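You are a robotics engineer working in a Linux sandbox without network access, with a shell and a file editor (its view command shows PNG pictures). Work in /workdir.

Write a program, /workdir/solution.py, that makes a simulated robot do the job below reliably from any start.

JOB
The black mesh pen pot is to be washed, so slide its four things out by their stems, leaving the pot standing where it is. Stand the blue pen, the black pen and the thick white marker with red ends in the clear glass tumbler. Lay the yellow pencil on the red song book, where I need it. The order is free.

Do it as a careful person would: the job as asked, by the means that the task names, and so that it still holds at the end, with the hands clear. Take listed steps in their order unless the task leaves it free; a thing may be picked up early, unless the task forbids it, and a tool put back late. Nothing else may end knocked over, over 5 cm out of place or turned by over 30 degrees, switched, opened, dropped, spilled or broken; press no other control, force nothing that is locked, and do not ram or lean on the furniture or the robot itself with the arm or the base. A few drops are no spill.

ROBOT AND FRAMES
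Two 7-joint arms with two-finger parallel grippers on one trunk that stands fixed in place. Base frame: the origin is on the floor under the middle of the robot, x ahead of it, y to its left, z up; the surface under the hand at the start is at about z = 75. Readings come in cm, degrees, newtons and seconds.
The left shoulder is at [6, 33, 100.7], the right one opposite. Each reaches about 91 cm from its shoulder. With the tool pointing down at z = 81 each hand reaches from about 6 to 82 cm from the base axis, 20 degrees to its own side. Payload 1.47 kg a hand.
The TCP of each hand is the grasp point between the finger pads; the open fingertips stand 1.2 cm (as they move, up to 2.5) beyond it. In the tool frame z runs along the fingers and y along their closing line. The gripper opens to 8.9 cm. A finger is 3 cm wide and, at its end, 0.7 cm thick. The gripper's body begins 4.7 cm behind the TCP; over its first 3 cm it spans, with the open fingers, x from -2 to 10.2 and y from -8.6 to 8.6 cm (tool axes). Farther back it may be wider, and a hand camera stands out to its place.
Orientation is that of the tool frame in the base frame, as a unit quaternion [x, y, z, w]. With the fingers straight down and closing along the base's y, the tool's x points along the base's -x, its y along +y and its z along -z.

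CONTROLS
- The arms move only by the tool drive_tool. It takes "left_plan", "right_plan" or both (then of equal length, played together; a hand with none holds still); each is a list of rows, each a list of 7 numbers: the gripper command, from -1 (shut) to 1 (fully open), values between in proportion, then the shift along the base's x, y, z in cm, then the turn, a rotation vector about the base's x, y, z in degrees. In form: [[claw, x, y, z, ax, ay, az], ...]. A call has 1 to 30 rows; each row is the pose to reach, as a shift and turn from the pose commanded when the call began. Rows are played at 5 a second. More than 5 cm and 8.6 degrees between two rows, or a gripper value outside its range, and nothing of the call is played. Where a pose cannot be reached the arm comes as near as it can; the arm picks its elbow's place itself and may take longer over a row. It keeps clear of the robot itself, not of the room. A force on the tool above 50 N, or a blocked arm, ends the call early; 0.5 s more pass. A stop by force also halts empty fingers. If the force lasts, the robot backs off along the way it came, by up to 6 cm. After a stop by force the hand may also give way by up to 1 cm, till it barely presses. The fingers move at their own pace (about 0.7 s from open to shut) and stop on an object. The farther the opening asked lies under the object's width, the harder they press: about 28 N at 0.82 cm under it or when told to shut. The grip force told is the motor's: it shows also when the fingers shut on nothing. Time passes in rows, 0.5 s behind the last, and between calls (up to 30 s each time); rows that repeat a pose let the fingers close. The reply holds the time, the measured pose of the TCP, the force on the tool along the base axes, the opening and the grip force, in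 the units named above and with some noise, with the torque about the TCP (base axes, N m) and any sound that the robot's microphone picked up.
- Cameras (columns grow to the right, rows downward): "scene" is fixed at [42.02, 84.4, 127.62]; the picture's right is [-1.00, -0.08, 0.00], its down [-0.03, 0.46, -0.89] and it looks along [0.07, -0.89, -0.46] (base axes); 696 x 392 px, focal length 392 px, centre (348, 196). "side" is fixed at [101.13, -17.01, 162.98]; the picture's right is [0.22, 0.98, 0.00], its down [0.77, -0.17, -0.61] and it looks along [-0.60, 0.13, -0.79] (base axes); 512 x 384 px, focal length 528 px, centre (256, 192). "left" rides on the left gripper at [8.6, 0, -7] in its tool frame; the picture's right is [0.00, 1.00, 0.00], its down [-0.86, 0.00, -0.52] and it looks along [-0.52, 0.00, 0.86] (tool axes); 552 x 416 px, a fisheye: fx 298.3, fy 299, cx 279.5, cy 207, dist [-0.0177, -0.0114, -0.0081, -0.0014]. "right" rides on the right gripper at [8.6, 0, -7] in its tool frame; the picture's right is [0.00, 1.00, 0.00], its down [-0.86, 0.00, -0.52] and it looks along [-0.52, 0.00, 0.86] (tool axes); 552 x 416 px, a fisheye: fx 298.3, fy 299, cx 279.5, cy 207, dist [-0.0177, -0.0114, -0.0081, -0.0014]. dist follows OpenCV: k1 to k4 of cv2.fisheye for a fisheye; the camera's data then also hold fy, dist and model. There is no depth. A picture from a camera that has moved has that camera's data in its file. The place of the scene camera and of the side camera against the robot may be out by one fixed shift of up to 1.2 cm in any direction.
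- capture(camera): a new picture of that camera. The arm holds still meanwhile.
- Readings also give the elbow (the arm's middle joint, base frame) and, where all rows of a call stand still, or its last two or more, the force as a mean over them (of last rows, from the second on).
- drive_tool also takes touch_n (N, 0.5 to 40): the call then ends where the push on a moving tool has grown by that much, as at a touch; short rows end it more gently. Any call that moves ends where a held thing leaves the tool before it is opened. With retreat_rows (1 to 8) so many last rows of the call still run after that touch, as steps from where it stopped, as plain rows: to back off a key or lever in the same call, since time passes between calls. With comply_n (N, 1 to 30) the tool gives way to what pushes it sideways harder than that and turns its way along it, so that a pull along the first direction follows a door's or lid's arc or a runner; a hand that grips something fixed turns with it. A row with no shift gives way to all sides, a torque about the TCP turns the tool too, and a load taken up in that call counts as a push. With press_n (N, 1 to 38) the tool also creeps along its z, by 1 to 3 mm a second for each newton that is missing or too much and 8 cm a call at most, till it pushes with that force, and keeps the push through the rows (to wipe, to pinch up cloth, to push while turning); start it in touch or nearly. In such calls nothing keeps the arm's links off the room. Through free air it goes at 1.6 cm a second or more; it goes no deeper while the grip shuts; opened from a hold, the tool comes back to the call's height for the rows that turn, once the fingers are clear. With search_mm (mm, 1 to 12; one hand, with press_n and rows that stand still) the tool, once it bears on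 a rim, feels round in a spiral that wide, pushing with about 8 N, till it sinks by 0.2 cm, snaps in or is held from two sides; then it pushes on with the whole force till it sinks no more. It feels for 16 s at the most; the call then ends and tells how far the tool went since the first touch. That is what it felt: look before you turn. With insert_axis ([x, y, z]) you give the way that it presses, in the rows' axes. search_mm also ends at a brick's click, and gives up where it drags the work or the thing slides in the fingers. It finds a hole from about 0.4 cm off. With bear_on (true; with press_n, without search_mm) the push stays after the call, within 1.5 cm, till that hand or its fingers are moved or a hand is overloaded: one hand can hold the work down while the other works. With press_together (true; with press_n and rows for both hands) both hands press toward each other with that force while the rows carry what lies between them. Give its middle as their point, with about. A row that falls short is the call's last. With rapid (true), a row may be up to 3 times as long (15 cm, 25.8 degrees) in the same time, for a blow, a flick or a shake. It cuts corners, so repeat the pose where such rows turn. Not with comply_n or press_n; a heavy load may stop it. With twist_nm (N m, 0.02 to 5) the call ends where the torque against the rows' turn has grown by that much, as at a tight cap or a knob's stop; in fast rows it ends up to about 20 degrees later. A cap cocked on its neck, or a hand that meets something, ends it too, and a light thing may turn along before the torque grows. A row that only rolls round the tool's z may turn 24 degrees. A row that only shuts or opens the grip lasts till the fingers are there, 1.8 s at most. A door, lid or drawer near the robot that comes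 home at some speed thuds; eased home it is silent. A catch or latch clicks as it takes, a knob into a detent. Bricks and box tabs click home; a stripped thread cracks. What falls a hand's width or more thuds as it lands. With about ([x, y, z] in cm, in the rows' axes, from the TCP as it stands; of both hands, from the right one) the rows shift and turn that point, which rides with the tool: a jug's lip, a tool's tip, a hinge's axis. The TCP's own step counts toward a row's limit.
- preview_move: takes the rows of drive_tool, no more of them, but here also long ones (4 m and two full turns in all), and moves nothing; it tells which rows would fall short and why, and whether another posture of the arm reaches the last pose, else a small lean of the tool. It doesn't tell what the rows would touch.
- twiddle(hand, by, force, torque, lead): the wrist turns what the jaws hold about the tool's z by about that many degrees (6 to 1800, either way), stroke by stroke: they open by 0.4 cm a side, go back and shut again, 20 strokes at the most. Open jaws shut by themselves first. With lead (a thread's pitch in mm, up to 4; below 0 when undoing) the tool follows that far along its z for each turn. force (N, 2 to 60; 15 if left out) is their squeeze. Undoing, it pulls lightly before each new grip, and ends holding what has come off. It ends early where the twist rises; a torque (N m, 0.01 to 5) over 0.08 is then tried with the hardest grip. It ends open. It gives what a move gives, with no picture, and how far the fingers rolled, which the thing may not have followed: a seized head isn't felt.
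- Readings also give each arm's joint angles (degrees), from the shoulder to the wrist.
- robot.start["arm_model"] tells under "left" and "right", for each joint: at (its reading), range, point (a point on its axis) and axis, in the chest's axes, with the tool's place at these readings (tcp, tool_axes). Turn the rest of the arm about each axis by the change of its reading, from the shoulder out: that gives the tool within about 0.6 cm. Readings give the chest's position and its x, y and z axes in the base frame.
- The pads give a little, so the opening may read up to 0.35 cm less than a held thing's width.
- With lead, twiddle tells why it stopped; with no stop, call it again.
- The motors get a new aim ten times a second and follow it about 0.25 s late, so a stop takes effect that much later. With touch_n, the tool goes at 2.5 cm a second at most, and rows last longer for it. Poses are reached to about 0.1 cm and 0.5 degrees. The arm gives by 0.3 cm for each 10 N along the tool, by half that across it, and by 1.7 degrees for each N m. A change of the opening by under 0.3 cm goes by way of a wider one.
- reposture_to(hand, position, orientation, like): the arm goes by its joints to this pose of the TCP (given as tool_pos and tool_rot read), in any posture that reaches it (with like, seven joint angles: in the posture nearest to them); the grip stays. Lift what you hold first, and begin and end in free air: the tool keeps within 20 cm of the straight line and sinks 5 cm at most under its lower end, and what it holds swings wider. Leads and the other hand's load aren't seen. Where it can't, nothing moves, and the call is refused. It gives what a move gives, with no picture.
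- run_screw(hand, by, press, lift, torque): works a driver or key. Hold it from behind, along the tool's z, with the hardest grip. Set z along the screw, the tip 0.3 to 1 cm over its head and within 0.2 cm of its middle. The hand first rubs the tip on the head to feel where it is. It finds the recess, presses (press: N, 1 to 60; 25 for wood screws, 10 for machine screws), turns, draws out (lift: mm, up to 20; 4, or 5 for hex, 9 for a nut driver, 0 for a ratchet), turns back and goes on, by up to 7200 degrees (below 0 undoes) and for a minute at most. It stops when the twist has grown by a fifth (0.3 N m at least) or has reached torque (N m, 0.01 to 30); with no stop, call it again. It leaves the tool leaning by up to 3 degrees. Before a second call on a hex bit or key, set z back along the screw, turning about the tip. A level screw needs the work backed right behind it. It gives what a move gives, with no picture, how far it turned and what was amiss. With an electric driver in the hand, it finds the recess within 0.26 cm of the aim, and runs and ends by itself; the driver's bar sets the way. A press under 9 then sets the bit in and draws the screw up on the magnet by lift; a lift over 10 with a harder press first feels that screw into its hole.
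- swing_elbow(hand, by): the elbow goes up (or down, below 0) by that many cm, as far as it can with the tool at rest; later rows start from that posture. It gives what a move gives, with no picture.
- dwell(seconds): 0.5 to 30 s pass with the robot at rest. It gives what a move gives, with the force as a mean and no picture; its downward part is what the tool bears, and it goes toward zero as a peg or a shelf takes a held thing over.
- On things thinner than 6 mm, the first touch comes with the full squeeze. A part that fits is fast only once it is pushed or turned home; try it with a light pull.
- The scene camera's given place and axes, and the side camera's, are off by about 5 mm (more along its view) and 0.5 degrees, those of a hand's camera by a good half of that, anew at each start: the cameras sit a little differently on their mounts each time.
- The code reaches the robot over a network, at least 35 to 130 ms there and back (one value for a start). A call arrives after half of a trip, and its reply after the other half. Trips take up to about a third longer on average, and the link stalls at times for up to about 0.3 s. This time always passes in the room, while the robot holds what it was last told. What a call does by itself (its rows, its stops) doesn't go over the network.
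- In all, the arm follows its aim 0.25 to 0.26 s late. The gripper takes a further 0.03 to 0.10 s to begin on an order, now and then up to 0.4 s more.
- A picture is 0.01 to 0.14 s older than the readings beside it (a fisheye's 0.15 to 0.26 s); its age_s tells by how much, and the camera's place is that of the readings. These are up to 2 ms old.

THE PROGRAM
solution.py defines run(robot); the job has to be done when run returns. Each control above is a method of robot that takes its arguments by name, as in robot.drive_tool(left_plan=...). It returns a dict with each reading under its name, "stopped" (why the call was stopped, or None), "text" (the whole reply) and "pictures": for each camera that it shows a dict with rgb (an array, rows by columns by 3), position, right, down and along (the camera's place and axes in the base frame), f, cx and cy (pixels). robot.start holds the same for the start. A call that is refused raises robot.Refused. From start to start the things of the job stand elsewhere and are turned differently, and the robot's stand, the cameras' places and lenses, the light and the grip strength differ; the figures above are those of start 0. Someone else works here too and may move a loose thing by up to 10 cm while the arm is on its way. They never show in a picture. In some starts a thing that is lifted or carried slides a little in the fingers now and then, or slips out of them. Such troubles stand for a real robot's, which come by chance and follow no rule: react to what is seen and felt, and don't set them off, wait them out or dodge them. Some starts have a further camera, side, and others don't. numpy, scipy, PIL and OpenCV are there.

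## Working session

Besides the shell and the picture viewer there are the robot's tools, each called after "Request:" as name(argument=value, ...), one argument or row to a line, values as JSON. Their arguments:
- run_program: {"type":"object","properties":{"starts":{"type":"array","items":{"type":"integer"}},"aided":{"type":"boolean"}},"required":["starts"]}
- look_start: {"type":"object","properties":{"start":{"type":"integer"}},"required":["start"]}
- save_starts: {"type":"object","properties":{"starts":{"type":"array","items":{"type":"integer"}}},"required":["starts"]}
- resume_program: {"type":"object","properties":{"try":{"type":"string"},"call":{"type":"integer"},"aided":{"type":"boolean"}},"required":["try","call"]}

Start 0 reads:
time: 0.0
left_tool_pos: [41.85, 19.81, 107.63]
left_tool_rot: [0.0, 1.0, 0.0, 0.0]
left_wrist_force: [-0.7, 0.3, -0.1]
left_ft_torque: [0.0, -0.03, -0.02]
left_gripper_width: 8.87
left_gripper_force: 0.1
left_joint angles: [87.6, -34.4, -49.8, 116.6, -25.6, 87.6, -135.5]
left_elbow: [9.65, 46.92, 127.09]
right_tool_pos: [37.62, -10.89, 111.19]
right_tool_rot: [0.0, 1.0, 0.0, 0.0]
right_wrist_force: [0.2, -0.8, -0.5]
right_ft_torque: [0.01, -0.03, 0.0]
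right_gripper_width: 8.91
right_gripper_force: 0.1
right_joint angles: [56.4, -18.2, -17.4, 110.7, -5.4, 86.8, -139.9]
right_elbow: [4.71, -37.29, 130.2]
chest position: [0.02, -0.01, 100.69]
chest axes: [[1.0, -0.0002, 0.0], [0.0002, 1.0, 0.0], [0.0, 0.0, 1.0]]
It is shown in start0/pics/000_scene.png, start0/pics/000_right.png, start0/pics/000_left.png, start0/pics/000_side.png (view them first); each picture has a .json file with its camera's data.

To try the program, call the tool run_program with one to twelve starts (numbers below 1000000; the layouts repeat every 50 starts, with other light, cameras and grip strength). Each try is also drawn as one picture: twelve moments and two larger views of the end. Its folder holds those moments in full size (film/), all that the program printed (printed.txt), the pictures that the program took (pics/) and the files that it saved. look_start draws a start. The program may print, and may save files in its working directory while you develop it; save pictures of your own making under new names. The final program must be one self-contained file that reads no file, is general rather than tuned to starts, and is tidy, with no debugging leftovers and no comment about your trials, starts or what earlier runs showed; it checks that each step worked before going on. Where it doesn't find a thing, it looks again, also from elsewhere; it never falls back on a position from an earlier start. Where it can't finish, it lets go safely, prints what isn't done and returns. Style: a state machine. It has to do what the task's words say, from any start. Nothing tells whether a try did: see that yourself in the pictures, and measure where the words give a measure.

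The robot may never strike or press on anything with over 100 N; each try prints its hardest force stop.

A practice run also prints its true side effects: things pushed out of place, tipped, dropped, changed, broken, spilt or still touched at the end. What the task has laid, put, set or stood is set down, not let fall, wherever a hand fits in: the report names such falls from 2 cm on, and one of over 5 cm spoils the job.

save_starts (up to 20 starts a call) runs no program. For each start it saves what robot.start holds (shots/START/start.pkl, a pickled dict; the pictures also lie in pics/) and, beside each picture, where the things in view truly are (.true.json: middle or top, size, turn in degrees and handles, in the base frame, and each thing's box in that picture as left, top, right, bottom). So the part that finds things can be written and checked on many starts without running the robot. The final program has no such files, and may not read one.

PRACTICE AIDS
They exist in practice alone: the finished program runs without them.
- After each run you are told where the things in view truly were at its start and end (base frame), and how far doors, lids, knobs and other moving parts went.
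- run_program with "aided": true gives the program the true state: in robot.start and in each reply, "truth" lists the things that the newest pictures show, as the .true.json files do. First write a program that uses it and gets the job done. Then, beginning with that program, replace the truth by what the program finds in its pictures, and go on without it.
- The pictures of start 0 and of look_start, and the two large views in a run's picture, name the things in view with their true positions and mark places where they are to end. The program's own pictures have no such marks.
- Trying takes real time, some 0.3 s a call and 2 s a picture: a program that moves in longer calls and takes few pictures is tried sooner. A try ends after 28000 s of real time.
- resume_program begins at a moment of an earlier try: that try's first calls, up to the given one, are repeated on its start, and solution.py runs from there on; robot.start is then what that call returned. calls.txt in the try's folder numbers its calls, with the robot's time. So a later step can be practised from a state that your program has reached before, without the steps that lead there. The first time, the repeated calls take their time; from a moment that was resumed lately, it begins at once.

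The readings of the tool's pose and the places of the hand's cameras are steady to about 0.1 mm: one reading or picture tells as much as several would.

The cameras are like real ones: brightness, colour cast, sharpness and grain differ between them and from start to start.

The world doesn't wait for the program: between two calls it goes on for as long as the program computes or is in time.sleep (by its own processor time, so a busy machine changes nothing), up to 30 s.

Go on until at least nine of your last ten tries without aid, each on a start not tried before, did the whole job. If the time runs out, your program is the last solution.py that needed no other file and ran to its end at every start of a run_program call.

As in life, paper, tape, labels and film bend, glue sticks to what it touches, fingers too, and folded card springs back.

```bash
cd /workdir; ls -laR . | head -50; cat start0/pics/*.json; nproc; python3 -c "import cv2, numpy, scipy; print(cv2.__version__, numpy.__version__, scipy.__version__)"; pip list 2>/dev/null
```

```text
.:
total 16
drwxr-xr-x  4 agent agent 4096 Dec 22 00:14 .
drwxr-xr-x 22 root  root  4096 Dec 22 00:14 ..
drwxr-xr-x  2 agent agent 4096 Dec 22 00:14 pics
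drwxr-xr-x  3 agent agent 4096 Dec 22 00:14 start0

./pics:
total 8
drwxr-xr-x 2 agent agent 4096 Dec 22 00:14 .
drwxr-xr-x 4 agent agent 4096 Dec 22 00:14 ..

./start0:
total 12
drwxr-xr-x 3 agent agent 4096 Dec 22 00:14 .
drwxr-xr-x 4 agent agent 4096 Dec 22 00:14 ..
drwxr-xr-x 2 agent agent 4096 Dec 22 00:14 pics

./start0/pics:
total 1288
drwxr-xr-x 2 agent agent   4096 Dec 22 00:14 .
drwxr-xr-x 3 agent agent   4096 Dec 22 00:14 ..
-rw-r--r-- 1 agent agent    270 Jan  1  1970 000_left.json
-rw-r--r-- 1 agent agent 294893 Jan  1  1970 000_left.png
-rw-r--r-- 1 agent agent    274 Jan  1  1970 000_right.json
-rw-r--r-- 1 agent agent 288829 Jan  1  1970 000_right.png
-rw-r--r-- 1 agent agent    196 Jan  1  1970 000_scene.json
-rw-r--r-- 1 agent agent 407952 Jan  1  1970 000_scene.png
-rw-r--r-- 1 agent agent    197 Jan  1  1970 000_side.json
-rw-r--r-- 1 agent agent 298900 Jan  1  1970 000_side.png
{"position": [33.26, 19.84, 114.67], "right": [0.0011, 1.0, 0.0005], "down": [0.856, -0.0012, 0.5169], "along": [0.5169, -0.0002, -0.856], "f": 298.3, "cx": 279.5, "cy": 207.0, "fy": 299.0, "dist": [-0.0177, -0.0114, -0.0081, -0.0014], "model": "fisheye", "age_s": 0.19}{"position": [28.89, -10.84, 118.18], "right": [0.0015, 1.0, 0.0004], "down": [0.8561, -0.0016, 0.5169], "along": [0.5169, -0.0004, -0.8561], "f": 298.3, "cx": 279.5, "cy": 207.0, "fy": 299.0, "dist": [-0.0177, -0.0114, -0.0081, -0.0014], "model": "fisheye", "age_s": 0.215}{"position": [42.02, 84.4, 127.62], "right": [-0.9971, -0.0756, 0.0], "down": [-0.0346, 0.4564, -0.8891], "along": [0.0672, -0.8866, -0.4577], "f": 392.4, "cx": 348.0, "cy": 196.0, "age_s": 0.043}{"position": [101.13, -17.01, 162.98], "right": [0.2183, 0.9759, 0.0], "down": [0.7714, -0.1725, -0.6125], "along": [-0.5977, 0.1337, -0.7905], "f":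 527.5, "cx": 256.0, "cy": 192.0, "age_s": 0.054}2
4.12.0 2.3.5 1.16.1
```

View /workdir/start0/pics/000_scene.png

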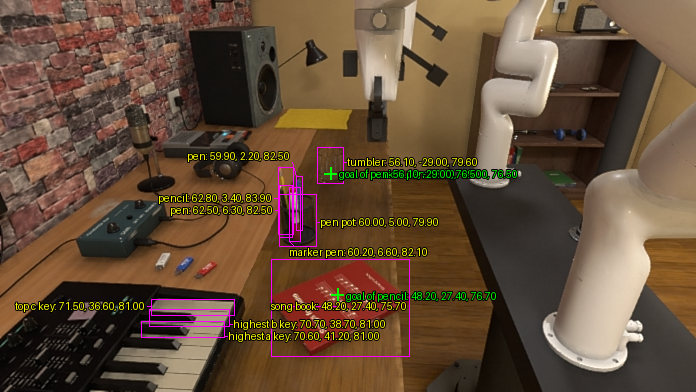

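View /workdir/start0/pics/000_right.png

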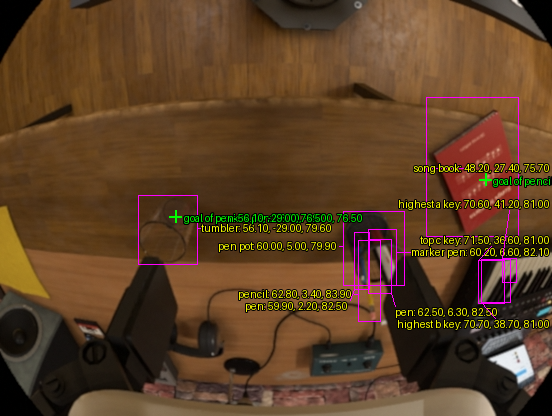

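View /workdir/start0/pics/000_left.png

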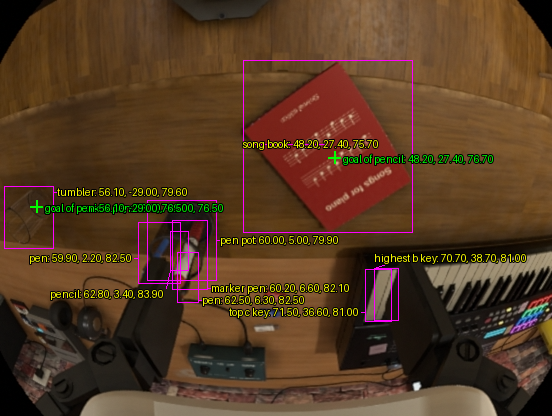

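View /workdir/start0/pics/000_side.png

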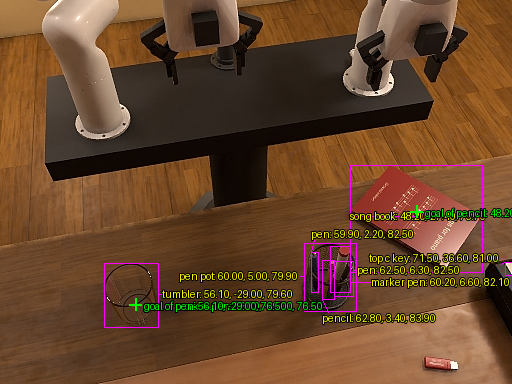

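Request:
save_starts(
  starts=[0,1,2,3,4,5,6,7,8,9,10,11,12,13,14,15,16,17,18,19],
)

```text
shots/0: start.pkl, pics/000_scene.true.json, pics/000_right.true.json, pics/000_left.true.json, pics/000_side.true.json
shots/1: start.pkl, pics/000_scene.true.json, pics/000_right.true.json, pics/000_left.true.json, pics/000_side.true.json
shots/2: start.pkl, pics/000_scene.true.json, pics/000_right.true.json, pics/000_left.true.json, pics/000_side.true.json
shots/3: start.pkl, pics/000_scene.true.json, pics/000_right.true.json, pics/000_left.true.json, pics/000_side.true.json
shots/4: start.pkl, pics/000_scene.true.json, pics/000_right.true.json, pics/000_left.true.json, pics/000_side.true.json
shots/5: start.pkl, pics/000_scene.true.json, pics/000_right.true.json, pics/000_left.true.json, pics/000_side.true.json
shots/6: start.pkl, pics/000_scene.true.json, pics/000_right.true.json, pics/000_left.true.json, pics/000_side.true.json
shots/7: start.pkl, pics/000_scene.true.json, pics/000_right.true.json, pics/000_left.true.json, pics/000_side.true.json
shots/8: start.pkl, pics/000_scene.true.json, pics/000_right.true.json, pics/000_left.true.json, pics/000_side.true.json
shots/9: start.pkl, pics/000_scene.true.json, pics/000_right.true.json, pics/000_left.true.json, pics/000_side.true.json
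shots/10: start.pkl, pics/000_scene.true.json, pics/000_right.true.json, pics/000_left.true.json, pics/000_side.true.json
shots/11: start.pkl, pics/000_scene.true.json, pics/000_right.true.json, pics/000_left.true.json, pics/000_side.true.json
shots/12: start.pkl, pics/000_scene.true.json, pics/000_right.true.json, pics/000_left.true.json, pics/000_side.true.json
shots/13: start.pkl, pics/000_scene.true.json, pics/000_right.true.json, pics/000_left.true.json, pics/000_side.true.json
shots/14: start.pkl, pics/000_scene.true.json, pics/000_right.true.json, pics/000_left.true.json, pics/000_side.true.json
shots/15: start.pkl, pics/000_scene.true.json, pics/000_right.true.json, pics/000_left.true.json, pics/000_side.true.json
shots/16: start.pkl, pics/000_scene.true.json, pics/000_right.true.json, pics/000_left.true.json, pics/000_side.true.json
shots/17: start.pkl, pics/000_scene.true.json, pics/000_right.true.json, pics/000_left.true.json, pics/000_side.true.json
shots/18: start.pkl, pics/000_scene.true.json, pics/000_right.true.json, pics/000_left.true.json, pics/000_side.true.json
shots/19: start.pkl, pics/000_scene.true.json, pics/000_right.true.json, pics/000_left.true.json, pics/000_side.true.json
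```

```bash
cd /workdir; ls -R shots/0 shots/1; cat shots/0/pics/000_left.true.json; echo; python3 -c "
import pickle
s=pickle.load(open('shots/0/start.pkl','rb'))
for k,v in s.items():
    if k=='pictures':
        for c,p in v.items(): print(c,{a:(b if a!='rgb' else b.shape) for a,b in p.items()})
    else: print(k,repr(v))
"; which gcc g++ cc; python3 --version; python3 -c "import matplotlib" ; python3 -c "import torch"; python3 -c "import sklearn"; free -g
```

```text
shots/0:
pics
start.pkl

shots/0/pics:
000_left.json
000_left.png
000_left.true.json
000_right.json
000_right.png
000_right.true.json
000_scene.json
000_scene.png
000_scene.true.json
000_side.json
000_side.png
000_side.true.json

shots/1:
pics
start.pkl

shots/1/pics:
000_left.json
000_left.png
000_left.true.json
000_right.json
000_right.png
000_right.true.json
000_scene.json
000_scene.png
000_scene.true.json
000_side.json
000_side.png
000_side.true.json
{"time_s": 0.0, "things": [{"name": "pencil", "centre": [62.8, 3.4, 83.9], "size": [17.2, 0.8, 0.8], "yaw": 151.0, "tilt": 96, "foot_top_z": [75.3, 92.5], "box": [170, 231, 188, 270]}, {"name": "song book", "centre": [48.2, 27.4, 75.7], "size": [15.5, 21.0, 1.4], "yaw": -52.0, "tilt": 0, "foot_top_z": [75.0, 76.4], "box": [243, 60, 412, 232]}, {"name": "pen", "centre": [59.9, 2.2, 82.5], "size": [14.2, 1.2, 1.0], "yaw": 92.0, "tilt": 97, "foot_top_z": [75.3, 89.6], "box": [138, 222, 180, 283]}, {"name": "tumbler", "centre": [56.1, -29.0, 79.6], "size": [8.0, 7.8, 9.2], "yaw": 59.0, "tilt": 0, "foot_top_z": [75.0, 84.2], "box": [4, 186, 53, 248]}, {"name": "marker pen", "centre": [60.2, 6.6, 82.1], "size": [13.5, 2.0, 1.8], "yaw": 17.0, "tilt": 90, "foot_top_z": [75.4, 88.9], "box": [172, 220, 207, 289]}, {"name": "pen", "centre": [62.5, 6.3, 82.5], "size":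 [14.2, 1.2, 1.0], "yaw": -154.0, "tilt": 91, "foot_top_z": [75.3, 89.6], "box": [177, 252, 198, 302]}, {"name": "pen pot", "centre": [60.0, 5.0, 79.9], "size": [8.0, 8.0, 9.8], "yaw": -90.0, "tilt": 0, "foot_top_z": [75.0, 84.8], "box": [147, 200, 216, 280]}, {"name": "top c key", "centre": [71.5, 36.6, 81.0], "handles": [[67.2, 36.6, 81.8]], "moves": "turns", "axis": [0.0, -1.0, 0.0], "pivot": [86.0, 36.6, 81.0], "now": -0.0, "shut_open": [0.0, 3.0], "box": [365, 269, 391, 321]}, {"name": "highest b key", "centre": [70.7, 38.7, 81.0], "handles": [[67.2, 38.9, 81.8]], "moves": "turns", "axis": [0.0, -1.0, 0.0], "pivot": [86.0, 38.9, 81.0], "now": -0.0, "shut_open": [0.0, 3.0], "box": [374, 268, 398, 320]}, {"name": "highest a key", "centre": [70.6, 41.2, 81.0], "handles": [[67.2, 41.3, 81.8]], "moves": "turns", "axis": [0.0, -1.0, 0.0], "pivot": [86.0, 41.3, 81.0], "now": -0.0, "shut_open": [0.0, 3.0]}]}
stopped None
text 'time: 0.0\nleft_tool_pos: [41.85, 19.81, 107.63]\nleft_tool_rot: [0.0, 1.0, 0.0, 0.0]\nleft_wrist_force: [-0.7, 0.3, -0.1]\nleft_ft_torque: [0.0, -0.03, -0.02]\nleft_gripper_width: 8.87\nleft_gripper_force: 0.1\nleft_joint angles: [87.6, -34.4, -49.8, 116.6, -25.6, 87.6, -135.5]\nleft_elbow: [9.65, 46.92, 127.09]\nright_tool_pos: [37.62, -10.89, 111.19]\nright_tool_rot: [0.0, 1.0, 0.0, 0.0]\nright_wrist_force: [0.2, -0.8, -0.5]\nright_ft_torque: [0.01, -0.03, 0.0]\nright_gripper_width: 8.91\nright_gripper_force: 0.1\nright_joint angles: [56.4, -18.2, -17.4, 110.7, -5.4, 86.8, -139.9]\nright_elbow: [4.71, -37.29, 130.2]\nchest position: [0.02, -0.01, 100.69]\nchest axes: [[1.0, -0.0002, 0.0], [0.0002, 1.0, 0.0], [0.0, 0.0, 1.0]]'
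time 0.0
left_tool_pos [41.85, 19.81, 107.63]
left_tool_rot [0.0, 1.0, 0.0, 0.0]
left_wrist_force [-0.7, 0.3, -0.1]
left_ft_torque [0.0, -0.03, -0.02]
left_gripper_width 8.87
left_gripper_force 0.1
left_joint angles [87.6, -34.4, -49.8, 116.6, -25.6, 87.6, -135.5]
left_elbow [9.65, 46.92, 127.09]
right_tool_pos [37.62, -10.89, 111.19]
right_tool_rot [0.0, 1.0, 0.0, 0.0]
right_wrist_force [0.2, -0.8, -0.5]
right_ft_torque [0.01, -0.03, 0.0]
right_gripper_width 8.91
right_gripper_force 0.1
right_joint angles [56.4, -18.2, -17.4, 110.7, -5.4, 86.8, -139.9]
right_elbow [4.71, -37.29, 130.2]
chest position [0.02, -0.01, 100.69]
chest axes [[1.0, -0.0002, 0.0], [0.0002, 1.0, 0.0], [0.0, 0.0, 1.0]]
scene {'position': array([ 42.02,  84.4 , 127.62]), 'right': array([-0.9971, -0.0756,  0.    ]), 'down': array([-0.0346,  0.4564, -0.8891]), 'along': array([ 0.0672, -0.8866, -0.4577]), 'f': 392.4, 'cx': 348.0, 'cy': 196.0, 'age_s': 0.043, 'rgb': (392, 696, 3)}
right {'position': array([ 28.89, -10.84, 118.18]), 'right': array([1.5e-03, 1.0e+00, 4.0e-04]), 'down': array([ 0.8561, -0.0016,  0.5169]), 'along': array([ 5.169e-01, -4.000e-04, -8.561e-01]), 'f': 298.3, 'cx': 279.5, 'cy': 207.0, 'fy': 299.0, 'dist': array([-0.0177, -0.0114, -0.0081, -0.0014]), 'model': 'fisheye', 'age_s': 0.215, 'rgb': (416, 552, 3)}
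left {'position': array([ 33.26,  19.84, 114.67]), 'right': array([1.1e-03, 1.0e+00, 5.0e-04]), 'down': array([ 0.856 , -0.0012,  0.5169]), 'along': array([ 5.169e-01, -2.000e-04, -8.560e-01]), 'f': 298.3, 'cx': 279.5, 'cy': 207.0, 'fy': 299.0, 'dist': array([-0.0177, -0.0114, -0.0081, -0.0014]), 'model': 'fisheye', 'age_s': 0.19, 'rgb': (416, 552, 3)}
side {'position': array([101.13, -17.01, 162.98]), 'right': array([0.2183, 0.9759, 0.    ]), 'down': array([ 0.7714, -0.1725, -0.6125]), 'along': array([-0.5977,  0.1337, -0.7905]), 'f': 527.5, 'cx': 256.0, 'cy': 192.0, 'age_s': 0.054, 'rgb': (384, 512, 3)}
arm_model {'left': {'at': [87.64, -34.41, -49.84, 116.56, -25.6, 87.57, -135.54], 'range': [[-175.0, 175.0], [-116.0, 118.0], [-175.0, 175.0], [-3.0, 181.0], [-175.0, 175.0], [-95.0, 178.0], [-175.0, 175.0]], 'point': [[6.0, 33.0, 0.0], [6.0, 33.0, 0.0], [5.32, 49.54, 24.17], [9.44, 46.92, 26.09], [36.42, 25.13, 31.6], [36.42, 25.13, 31.6], [41.84, 19.81, 21.9]], 'axis': [[0.0, 0.0, -1.0], [0.9992, 0.0412, 0.0], [0.0233, -0.5647, -0.825], [0.6184, 0.6565, -0.4319], [-0.713, 0.6998, 0.0428], [0.7005, 0.7137, -0.0002], [0.0004, -0.0001, 1.0]], 'slides': [False, False, False, False, False, False, False], 'tcp': [41.84, 19.81, 6.92], 'tool_axes': [[-1.0, 0.0001, 0.0004], [0.0001, 1.0, 0.0001], [-0.0004, 0.0001, -1.0]]}, 'right': {'at': [56.39, -18.2, -17.41, 110.66, -5.35, 86.8, -139.88], 'range': [[-175.0, 175.0], [-116.0, 118.0], [-175.0, 175.0], [-3.0, 181.0], [-175.0, 175.0], [-95.0, 178.0], [-175.0, 175.0]], 'point': [[6.0, -33.0, 0.0], [6.0, -33.0, 0.0], [0.93, -40.62, 27.83], [4.88, -37.53, 29.4], [31.83, -15.77, 35.18], [31.83, -15.77, 35.18], [37.64, -10.88, 25.48]], 'axis': [[0.0, 0.0, 1.0], [-0.8329, 0.5535, 0.0], [-0.1729, -0.2602, 0.95], [-0.6374, 0.7648, 0.0935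], [0.7636, 0.6432, -0.0562], [-0.6442, 0.7648, 0.0003], [-0.0005, 0.0, -1.0]], 'slides': [False, False, False, False, False, False, False], 'tcp': [37.63, -10.88, 10.5], 'tool_axes': [[-1.0, 0.0002, 0.0005], [0.0002, 1.0, 0.0], [-0.0005, 0.0, -1.0]]}}
Python 3.13.15
               total        used        free      shared  buff/cache   available
Mem:               3           0           3           0           0           3
Swap:              0           0           0which: no gcc in (/usr/local/sbin:/usr/local/bin:/usr/sbin:/usr/bin:/sbin:/bin)
which: no g++ in (/usr/local/sbin:/usr/local/bin:/usr/sbin:/usr/bin:/sbin:/bin)
which: no cc in (/usr/local/sbin:/usr/local/bin:/usr/sbin:/usr/bin:/sbin:/bin)
Traceback (most recent call last):
  File "<string>", line 1, in <module>
    import matplotlib
ModuleNotFoundError: No module named 'matplotlib'
Traceback (most recent call last):
  File "<string>", line 1, in <module>
    import torch
ModuleNotFoundError: No module named 'torch'
Traceback (most recent call last):
  File "<string>", line 1, in <module>
    import sklearn
ModuleNotFoundError: No module named 'sklearn'
```

```bash
cd /workdir; cat > summ.py <<'E'
import pickle, json, sys, glob, numpy as np
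for i in map(int,sys.argv[1:]):
    s=pickle.load(open(f'shots/{i}/start.pkl','rb'))
    th={}
    for f in glob.glob(f'shots/{i}/pics/*.true.json'):
        for t in json.load(open(f))['things']:
            th[(t['name'],tuple(t['centre']))]=t
    print('==',i,list(s['pictures']),'L',s['left_tool_pos'],s['left_tool_rot'],'R',s['right_tool_pos'],s['right_tool_rot'],'chest',s['chest position'], 'scene',s['pictures']['scene']['position'])
    for k,t in sorted(th.items()):
        if 'key' in k[0] and 'top c' not in k[0]: continue
        print('   ',t['name'],t['centre'],t.get('size'),t.get('yaw'),t.get('tilt'),t.get('foot_top_z'))
E
python3 summ.py $(seq 0 19)
```

```text
== 0 ['scene', 'right', 'left', 'side'] L [41.85, 19.81, 107.63] [0.0, 1.0, 0.0, 0.0] R [37.62, -10.89, 111.19] [0.0, 1.0, 0.0, 0.0] chest [0.02, -0.01, 100.69] scene [ 42.02  84.4  127.62]
    marker pen [60.2, 6.6, 82.1] [13.5, 2.0, 1.8] 17.0 90 [75.4, 88.9]
    pen [59.9, 2.2, 82.5] [14.2, 1.2, 1.0] 92.0 97 [75.3, 89.6]
    pen [62.5, 6.3, 82.5] [14.2, 1.2, 1.0] -154.0 91 [75.3, 89.6]
    pen pot [60.0, 5.0, 79.9] [8.0, 8.0, 9.8] -90.0 0 [75.0, 84.8]
    pencil [62.8, 3.4, 83.9] [17.2, 0.8, 0.8] 151.0 96 [75.3, 92.5]
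    song book [48.2, 27.4, 75.7] [15.5, 21.0, 1.4] -52.0 0 [75.0, 76.4]
    top c key [71.5, 36.6, 81.0] None None None None
    tumbler [56.1, -29.0, 79.6] [8.0, 7.8, 9.2] 59.0 0 [75.0, 84.2]
== 1 ['scene', 'right', 'left', 'side'] L [41.7, 20.07, 109.15] [0.0, 1.0, 0.0, 0.0] R [34.71, -18.05, 115.62] [0.0, 1.0, 0.0, 0.0] chest [0.0, 0.0, 100.7] scene [  3.72 -75.98 130.02]
    marker pen [60.2, 1.7, 82.1] [13.5, 2.0, 1.8] 17.0 90 [75.4, 88.9]
    pen [59.9, -2.8, 82.5] [14.2, 1.2, 1.0] 92.0 97 [75.3, 89.6]
    pen [62.5, 1.3, 82.5] [14.2, 1.2, 1.0] -154.0 91 [75.3, 89.6]
    pen pot [60.0, 0.0, 79.9] [8.0, 8.0, 9.8] -90.0 0 [75.0, 84.8]
    pencil [62.8, -1.6, 83.9] [17.2, 0.8, 0.8] 151.0 96 [75.3, 92.5]
    song book [50.7, 31.3, 75.7] [15.5, 21.0, 1.4] -93.0 0 [75.0, 76.4]
    top c key [71.5, 31.6, 81.0] None None None None
    tumbler [61.6, -42.2, 79.6] [8.0, 7.8, 9.2] -17.0 0 [75.0, 84.2]
== 2 ['scene', 'right', 'left', 'side'] L [36.07, 15.24, 114.98] [0.0, 1.0, 0.0, 0.0] R [36.86, -13.25, 112.05] [0.0, 1.0, 0.0, 0.0] chest [0.03, -0.0, 100.7] scene [ 27.81  99.71 116.87]
    marker pen [60.2, 1.6, 82.1] [13.5, 2.0, 1.8] 17.0 90 [75.4, 88.9]
    pen [59.9, -2.8, 82.5] [14.2, 1.2, 1.0] 92.0 97 [75.3, 89.6]
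    pen [62.5, 1.3, 82.5] [14.2, 1.2, 1.0] -154.0 91 [75.3, 89.6]
    pen pot [60.0, 0.0, 79.9] [8.0, 8.0, 9.8] -90.0 0 [75.0, 84.8]
    pencil [62.8, -1.6, 83.9] [17.2, 0.8, 0.8] 151.0 96 [75.3, 92.5]
    song book [49.6, 42.1, 75.7] [15.5, 21.0, 1.4] 153.0 0 [75.0, 76.4]
    tumbler [51.6, -17.0, 79.6] [8.0, 7.8, 9.2] -60.0 0 [75.0, 84.2]
== 3 ['scene', 'right', 'left', 'side'] L [38.05, 9.26, 112.43] [0.0, 1.0, 0.0, 0.0] R [39.59, -23.99, 106.82] [0.0, 1.0, 0.0, 0.0] chest [-0.0, 0.01, 100.71] scene [  5.65 115.22 140.95]
    marker pen [60.2, -3.4, 82.1] [13.5, 2.0, 1.8] 17.0 90 [75.4, 88.9]
    pen [59.9, -7.8, 82.5] [14.2, 1.2, 1.0] 92.0 97 [75.3, 89.6]
    pen [62.5, -3.7, 82.5] [14.2, 1.2, 1.0] -154.0 91 [75.3, 89.6]
    pen pot [60.0, -5.0, 79.9] [8.0, 8.0, 9.8] -90.0 0 [75.0, 84.8]
    pencil [62.8, -6.6, 83.9] [17.2, 0.8, 0.8] 151.0 96 [75.3, 92.5]
    song book [46.1, 37.5, 75.7] [15.5, 21.0, 1.4] -85.0 0 [75.0, 76.4]
    tumbler [54.4, -40.7, 79.6] [8.0, 7.8, 9.2] -54.0 0 [75.0, 84.2]
== 4 ['scene', 'right', 'left', 'side'] L [35.11, 17.31, 115.49] [0.0, 1.0, 0.0, 0.0] R [35.75, -15.95, 116.05] [0.0, 1.0, 0.0, 0.0] chest [0.0, -0.0, 100.71] scene [ 89.43  80.75 109.62]
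    marker pen [60.2, 1.7, 82.1] [13.5, 2.0, 1.8] 17.0 90 [75.4, 88.9]
    pen [59.9, -2.8, 82.5] [14.2, 1.2, 1.0] 92.0 97 [75.3, 89.6]
    pen [62.5, 1.3, 82.5] [14.2, 1.2, 1.0] -154.0 91 [75.3, 89.6]
    pencil [62.8, -1.6, 83.9] [17.2, 0.8, 0.8] 151.0 96 [75.3, 92.5]
    song book [48.9, 33.5, 75.7] [15.5, 21.0, 1.4] 36.0 0 [75.0, 76.4]
    tumbler [47.0, -12.4, 79.6] [8.0, 7.8, 9.2] 139.0 0 [75.0, 84.2]
== 5 ['scene', 'right', 'left', 'side'] L [35.66, 16.18, 111.55] [0.0, 1.0, 0.0, 0.0] R [35.67, -16.22, 109.4] [0.0, 1.0, 0.0, 0.0] chest [0.0, -0.01, 100.7] scene [ 21.85 -59.58 127.55]
    marker pen [60.2, 1.6, 82.1] [13.5, 2.0, 1.8] 17.0 90 [75.4, 88.9]
    pen [59.9, -2.8, 82.5] [14.2, 1.2, 1.0] 92.0 97 [75.3, 89.6]
    pen [62.5, 1.3, 82.5] [14.2, 1.2, 1.0] -154.0 91 [75.3, 89.6]
    pen pot [60.0, 0.0, 79.9] [8.0, 8.0, 9.8] -90.0 0 [75.0, 84.8]
    pencil [62.8, -1.6, 83.9] [17.2, 0.8, 0.8] 151.0 96 [75.3, 92.5]
    song book [48.7, 29.5, 75.7] [15.5, 21.0, 1.4] 148.0 0 [75.0, 76.4]
    tumbler [56.5, -13.7, 79.6] [8.0, 7.8, 9.2] 34.0 0 [75.0, 84.2]
== 6 ['scene', 'right', 'left', 'side'] L [35.53, 16.48, 109.41] [0.0, 1.0, 0.0, 0.0] R [43.29, -16.38, 106.3] [0.0, 1.0, 0.0, 0.0] chest [-0.01, 0.0, 100.71] scene [ 91.02  83.86 115.27]
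    marker pen [60.2, 1.6, 82.1] [13.5, 2.0, 1.8] 17.0 90 [75.4, 88.9]
    pen [59.9, -2.8, 82.5] [14.2, 1.2, 1.0] 92.0 97 [75.3, 89.6]
    pen [62.5, 1.3, 82.5] [14.2, 1.2, 1.0] -154.0 91 [75.3, 89.6]
    pen pot [60.0, 0.0, 79.9] [8.0, 8.0, 9.8] -90.0 0 [75.0, 84.8]
    pencil [62.8, -1.6, 83.9] [17.2, 0.8, 0.8] 151.0 96 [75.3, 92.5]
    song book [46.0, 33.3, 75.7] [15.5, 21.0, 1.4] -66.0 0 [75.0, 76.4]
    tumbler [62.5, -32.5, 79.6] [8.0, 7.8, 9.2] 172.0 0 [75.0, 84.2]
== 7 ['scene', 'right', 'left', 'side'] L [35.41, 16.69, 114.11] [0.0, 1.0, 0.0, 0.0] R [34.49, -18.5, 116.1] [0.0, 1.0, 0.0, 0.0] chest [0.01, 0.0, 100.71] scene [ 85.38  74.85 117.93]
    marker pen [60.2, 1.7, 82.1] [13.5, 2.0, 1.8] 17.0 90 [75.4, 88.9]
    pen [59.9, -2.8, 82.5] [14.2, 1.2, 1.0] 92.0 97 [75.3, 89.6]
    pen [62.5, 1.3, 82.5] [14.2, 1.2, 1.0] -154.0 91 [75.3, 89.6]
    pencil [62.8, -1.6, 83.9] [17.2, 0.8, 0.8] 151.0 96 [75.3, 92.5]
    song book [51.4, 27.6, 75.7] [15.5, 21.0, 1.4] 93.0 0 [75.0, 76.4]
    tumbler [59.7, -34.7, 79.6] [8.0, 7.8, 9.2] -46.0 0 [75.0, 84.2]
== 8 ['scene', 'right', 'left', 'side'] L [35.51, 16.5, 110.97] [0.0, 1.0, 0.0, 0.0] R [34.65, -18.24, 113.19] [0.0, 1.0, 0.0, 0.0] chest [0.02, 0.0, 100.71] scene [ 90.45 108.39 130.87]
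    marker pen [60.2, 1.7, 82.1] [13.5, 2.0, 1.8] 17.0 90 [75.4, 88.9]
    pen [59.9, -2.8, 82.5] [14.2, 1.2, 1.0] 92.0 97 [75.3, 89.6]
    pen [62.5, 1.3, 82.5] [14.2, 1.2, 1.0] -154.0 91 [75.3, 89.6]
    pen pot [60.0, 0.0, 79.9] [8.0, 8.0, 9.8] -90.0 0 [75.0, 84.8]
    pencil [62.8, -1.6, 83.9] [17.2, 0.8, 0.8] 151.0 96 [75.3, 92.5]
    song book [47.8, 22.1, 75.7] [15.5, 21.0, 1.4] 12.0 0 [75.0, 76.4]
    tumbler [61.9, -21.7, 79.6] [8.0, 7.8, 9.2] 27.0 0 [75.0, 84.2]
== 9 ['scene', 'right', 'left', 'side'] L [38.32, 8.13, 111.92] [0.0, 1.0, 0.0, 0.0] R [34.81, -17.9, 115.9] [0.0, 1.0, 0.0, 0.0] chest [-0.0, 0.02, 100.69] scene [105.31  83.58 144.55]
    marker pen [60.2, -3.3, 82.1] [13.5, 2.0, 1.8] 17.0 90 [75.4, 88.9]
    pen [59.9, -7.8, 82.5] [14.2, 1.2, 1.0] 92.0 97 [75.3, 89.6]
    pen [62.5, -3.7, 82.5] [14.2, 1.2, 1.0] -154.0 91 [75.3, 89.6]
    pen pot [60.0, -5.0, 79.9] [8.0, 8.0, 9.8] -90.0 0 [75.0, 84.8]
    pencil [62.8, -6.6, 83.9] [17.2, 0.8, 0.8] 151.0 96 [75.3, 92.5]
    song book [53.5, 19.7, 75.7] [15.5, 21.0, 1.4] 1.0 0 [75.0, 76.4]
    tumbler [42.9, -36.7, 79.6] [8.0, 7.8, 9.2] -21.0 0 [75.0, 84.2]
== 10 ['scene', 'right', 'left', 'side'] L [36.34, 14.63, 113.01] [0.0, 1.0, 0.0, 0.0] R [37.74, -10.46, 113.58] [0.0, 1.0, 0.0, 0.0] chest [-0.0, 0.01, 100.7] scene [100.85 142.44 151.07]
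    marker pen [60.2, 6.7, 82.1] [13.5, 2.0, 1.8] 17.0 90 [75.4, 88.9]
    pen [59.9, 2.2, 82.5] [14.2, 1.2, 1.0] 92.0 97 [75.3, 89.6]
    pen [62.5, 6.3, 82.5] [14.2, 1.2, 1.0] -154.0 91 [75.3, 89.6]
    pen pot [60.0, 5.0, 79.9] [8.0, 8.0, 9.8] -90.0 0 [75.0, 84.8]
    pencil [62.8, 3.4, 83.9] [17.2, 0.8, 0.8] 151.0 96 [75.3, 92.5]
    song book [49.3, 25.4, 75.7] [15.5, 21.0, 1.4] -122.0 0 [75.0, 76.4]
    tumbler [52.2, -25.3, 79.6] [8.0, 7.8, 9.2] 130.0 0 [75.0, 84.2]
== 11 ['scene', 'right', 'left', 'side'] L [39.54, 24.03, 108.96] [0.0, 1.0, 0.0, 0.001] R [37.55, -11.14, 108.74] [0.0, 1.0, 0.0, 0.0] chest [-0.0, -0.0, 100.7] scene [ 29.27  83.51 125.32]
    marker pen [55.2, 6.6, 82.1] [13.5, 2.0, 1.8] 17.0 90 [75.4, 88.9]
    pen [54.9, 2.2, 82.5] [14.2, 1.2, 1.0] 92.0 97 [75.3, 89.6]
    pen [57.5, 6.3, 82.5] [14.2, 1.2, 1.0] -154.0 91 [75.3, 89.6]
    pen pot [55.0, 5.0, 79.9] [8.0, 8.0, 9.8] -90.0 0 [75.0, 84.8]
    pencil [57.8, 3.4, 83.9] [17.2, 0.8, 0.8] 151.0 96 [75.3, 92.5]
    song book [43.4, 26.1, 75.7] [15.5, 21.0, 1.4] -128.0 0 [75.0, 76.4]
    top c key [66.5, 36.6, 81.0] None None None None
    tumbler [54.8, -26.3, 79.6] [8.0, 7.8, 9.2] -157.0 0 [75.0, 84.2]
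== 12 ['scene', 'right', 'left', 'side'] L [39.22, 24.59, 115.41] [0.0, 1.0, 0.0, 0.001] R [44.27, -13.43, 105.38] [0.0, 1.0, 0.0, 0.0] chest [-0.01, 0.0, 100.71] scene [ 40.71  92.27 114.44]
    marker pen [60.2, 6.6, 82.1] [13.5, 2.0, 1.8] 17.0 90 [75.4, 88.9]
    pen [59.9, 2.2, 82.5] [14.2, 1.2, 1.0] 92.0 97 [75.3, 89.6]
    pen [62.5, 6.3, 82.5] [14.2, 1.2, 1.0] -154.0 91 [75.3, 89.6]
    pen pot [60.0, 5.0, 79.9] [8.0, 8.0, 9.8] -90.0 0 [75.0, 84.8]
    pencil [62.8, 3.4, 83.9] [17.2, 0.8, 0.8] 151.0 96 [75.3, 92.5]
    song book [49.9, 32.5, 75.7] [15.5, 21.0, 1.4] 113.0 0 [75.0, 76.4]
    tumbler [45.7, -22.7, 79.6] [8.0, 7.8, 9.2] 169.0 0 [75.0, 84.2]
== 13 ['scene', 'right', 'left', 'side'] L [37.94, 9.79, 110.32] [0.0, 1.0, 0.0, 0.0] R [39.89, -23.51, 105.66] [0.0, 1.0, 0.0, 0.0] chest [-0.01, -0.01, 100.69] scene [ 85.2  -61.08 126.87]
    marker pen [55.2, -3.4, 82.1] [13.5, 2.0, 1.8] 17.0 90 [75.4, 88.9]
    pen [54.9, -7.8, 82.5] [14.2, 1.2, 1.0] 92.0 97 [75.3, 89.6]
    pen [57.5, -3.7, 82.5] [14.2, 1.2, 1.0] -154.0 91 [75.3, 89.6]
    pen pot [55.0, -5.0, 79.9] [8.0, 8.0, 9.8] -90.0 0 [75.0, 84.8]
    pencil [57.8, -6.6, 83.9] [17.2, 0.8, 0.8] 151.0 96 [75.3, 92.5]
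    song book [43.4, 16.1, 75.7] [15.5, 21.0, 1.4] -151.0 0 [75.0, 76.4]
    top c key [66.5, 26.6, 81.0] None None None None
    tumbler [42.5, -28.2, 79.6] [8.0, 7.8, 9.2] -109.0 0 [75.0, 84.2]
== 14 ['scene', 'right', 'left', 'side'] L [41.96, 19.53, 105.9] [0.0, 1.0, 0.0, 0.001] R [36.64, -13.91, 108.69] [0.0, 1.0, 0.0, 0.0] chest [-0.0, 0.02, 100.69] scene [ 80.46  80.81 117.1 ]
    marker pen [60.2, 6.7, 82.1] [13.5, 2.0, 1.8] 17.0 90 [75.4, 88.9]
    pen [59.9, 2.2, 82.5] [14.2, 1.2, 1.0] 92.0 97 [75.3, 89.6]
    pen [62.5, 6.3, 82.5] [14.2, 1.2, 1.0] -154.0 91 [75.3, 89.6]
    pen pot [60.0, 5.0, 79.9] [8.0, 8.0, 9.8] -90.0 0 [75.0, 84.8]
    pencil [62.8, 3.4, 83.9] [17.2, 0.8, 0.8] 151.0 96 [75.3, 92.5]
    song book [51.3, 27.2, 75.7] [15.5, 21.0, 1.4] 168.0 0 [75.0, 76.4]
    top c key [71.5, 36.6, 81.0] None None None None
    tumbler [60.5, -21.9, 79.6] [8.0, 7.8, 9.2] -26.0 0 [75.0, 84.2]
== 15 ['scene', 'right', 'left', 'side'] L [40.3, 22.73, 105.47] [0.0, 1.0, 0.0, 0.001] R [36.61, -13.9, 112.98] [0.0, 1.0, 0.0, 0.0] chest [0.0, 0.02, 100.7] scene [ 84.83  86.75 112.82]
    marker pen [60.2, 1.6, 82.1] [13.5, 2.0, 1.8] 17.0 90 [75.4, 88.9]
    pen [59.9, -2.8, 82.5] [14.2, 1.2, 1.0] 92.0 97 [75.3, 89.6]
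    pen [62.5, 1.3, 82.5] [14.2, 1.2, 1.0] -154.0 91 [75.3, 89.6]
    pen pot [60.0, 0.0, 79.9] [8.0, 8.0, 9.8] -90.0 0 [75.0, 84.8]
    pencil [62.8, -1.6, 83.9] [17.2, 0.8, 0.8] 151.0 96 [75.3, 92.5]
    song book [45.9, 38.4, 75.7] [15.5, 21.0, 1.4] 16.0 0 [75.0, 76.4]
    top c key [71.5, 31.6, 81.0] None None None None
    tumbler [45.0, -13.8, 79.6] [8.0, 7.8, 9.2] 41.0 0 [75.0, 84.2]
== 16 ['scene', 'right', 'left', 'side'] L [34.67, 18.23, 115.67] [0.0, 1.0, 0.0, 0.0] R [35.36, -16.81, 109.82] [0.0, 1.0, 0.0, 0.0] chest [0.0, 0.01, 100.7] scene [ 42.31 116.15 113.47]
    marker pen [65.2, 1.7, 82.1] [13.5, 2.0, 1.8] 17.0 90 [75.4, 88.9]
    pen [64.9, -2.8, 82.5] [14.2, 1.2, 1.0] 92.0 97 [75.3, 89.6]
    pen [67.5, 1.3, 82.5] [14.2, 1.2, 1.0] -154.0 91 [75.3, 89.6]
    pencil [67.8, -1.6, 83.9] [17.2, 0.8, 0.8] 151.0 96 [75.3, 92.5]
    song book [53.1, 18.4, 75.7] [15.5, 21.0, 1.4] 123.0 0 [75.0, 76.4]
    tumbler [62.0, -16.9, 79.6] [8.0, 7.8, 9.2] -131.0 0 [75.0, 84.2]
== 17 ['scene', 'right', 'left', 'side'] L [42.79, 17.54, 106.45] [0.001, 1.0, 0.0, 0.0] R [36.74, -13.51, 108.75] [0.0, 1.0, 0.0, 0.0] chest [0.01, 0.01, 100.7] scene [ 29.22 -81.45 123.83]
    marker pen [60.2, 6.7, 82.1] [13.5, 2.0, 1.8] 17.0 90 [75.4, 88.9]
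    pen [59.9, 2.2, 82.5] [14.2, 1.2, 1.0] 92.0 97 [75.3, 89.6]
    pen [62.5, 6.3, 82.5] [14.2, 1.2, 1.0] -154.0 91 [75.3, 89.6]
    pen pot [60.0, 5.0, 79.9] [8.0, 8.0, 9.8] -90.0 0 [75.0, 84.8]
    pencil [62.8, 3.4, 83.9] [17.2, 0.8, 0.8] 151.0 96 [75.3, 92.5]
    song book [46.6, 22.1, 75.7] [15.5, 21.0, 1.4] 76.0 0 [75.0, 76.4]
    top c key [71.5, 36.6, 81.0] None None None None
    tumbler [59.0, -32.7, 79.6] [8.0, 7.8, 9.2] 5.0 0 [75.0, 84.2]
== 18 ['scene', 'right', 'left', 'side'] L [40.78, 21.89, 110.11] [0.0, 1.0, 0.0, 0.0] R [35.44, -16.62, 110.8] [0.0, 1.0, 0.0, 0.0] chest [-0.01, -0.0, 100.69] scene [ 32.12 114.17 138.81]
    marker pen [55.2, 1.7, 82.1] [13.5, 2.0, 1.8] 17.0 90 [75.4, 88.9]
    pen [54.9, -2.8, 82.5] [14.2, 1.2, 1.0] 92.0 97 [75.3, 89.6]
    pen [57.5, 1.3, 82.5] [14.2, 1.2, 1.0] -154.0 91 [75.3, 89.6]
    pen pot [55.0, 0.0, 79.9] [8.0, 8.0, 9.8] -90.0 0 [75.0, 84.8]
    pencil [57.8, -1.6, 83.9] [17.2, 0.8, 0.8] 151.0 96 [75.3, 92.5]
    song book [42.0, 23.6, 75.7] [15.5, 21.0, 1.4] -120.0 0 [75.0, 76.4]
    top c key [66.5, 31.6, 81.0] None None None None
    tumbler [54.5, -25.5, 79.6] [8.0, 7.8, 9.2] 36.0 0 [75.0, 84.2]
== 19 ['scene', 'right', 'left', 'side'] L [36.3, 14.67, 113.31] [0.0, 1.0, 0.0, 0.0] R [36.95, -13.0, 114.46] [0.0, 1.0, 0.0, 0.0] chest [-0.01, 0.02, 100.69] scene [ 96.34 108.05 124.38]
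    marker pen [65.2, 6.6, 82.1] [13.5, 2.0, 1.8] 17.0 90 [75.4, 88.9]
    pen [64.9, 2.2, 82.5] [14.2, 1.2, 1.0] 92.0 97 [75.3, 89.6]
    pen [67.5, 6.3, 82.5] [14.2, 1.2, 1.0] -154.0 91 [75.3, 89.6]
    pencil [67.8, 3.4, 83.9] [17.2, 0.8, 0.8] 151.0 96 [75.3, 92.5]
    song book [55.3, 25.6, 75.7] [15.5, 21.0, 1.4] 98.0 0 [75.0, 76.4]
    tumbler [64.6, -27.2, 79.6] [8.0, 7.8, 9.2] -121.0 0 [75.0, 84.2]
```

```bash
cd /workdir; mkdir -p v; cat > mont.py <<'E'
import pickle, sys, numpy as np, cv2
cam=sys.argv[1]; out=sys.argv[2]; ncol=int(sys.argv[3])
ims=[]
for i in map(int,sys.argv[4:]):
    s=pickle.load(open(f'shots/{i}/start.pkl','rb'))
    if cam not in s['pictures']: continue
    im=s['pictures'][cam]['rgb'][:,:,::-1].copy()
    cv2.putText(im,str(i),(5,25),0,0.8,(0,255,0),2)
    ims.append(im)
while len(ims)%ncol: ims.append(np.zeros_like(ims[0]))
cv2.imwrite(out,np.vstack([np.hstack(ims[r:r+ncol]) for r in range(0,len(ims),ncol)]))
E
python3 mont.py scene v/scene.png 3 0 1 2 3 4 5 6 7 8 9 10 11; python3 mont.py left v/left.png 4 0 1 2 3 4 5 6 7 8 9 10 11; python3 mont.py right v/right.png 4 0 1 2 3 4 5 6 7 8 9 10 11
```

```text
(no output)
```

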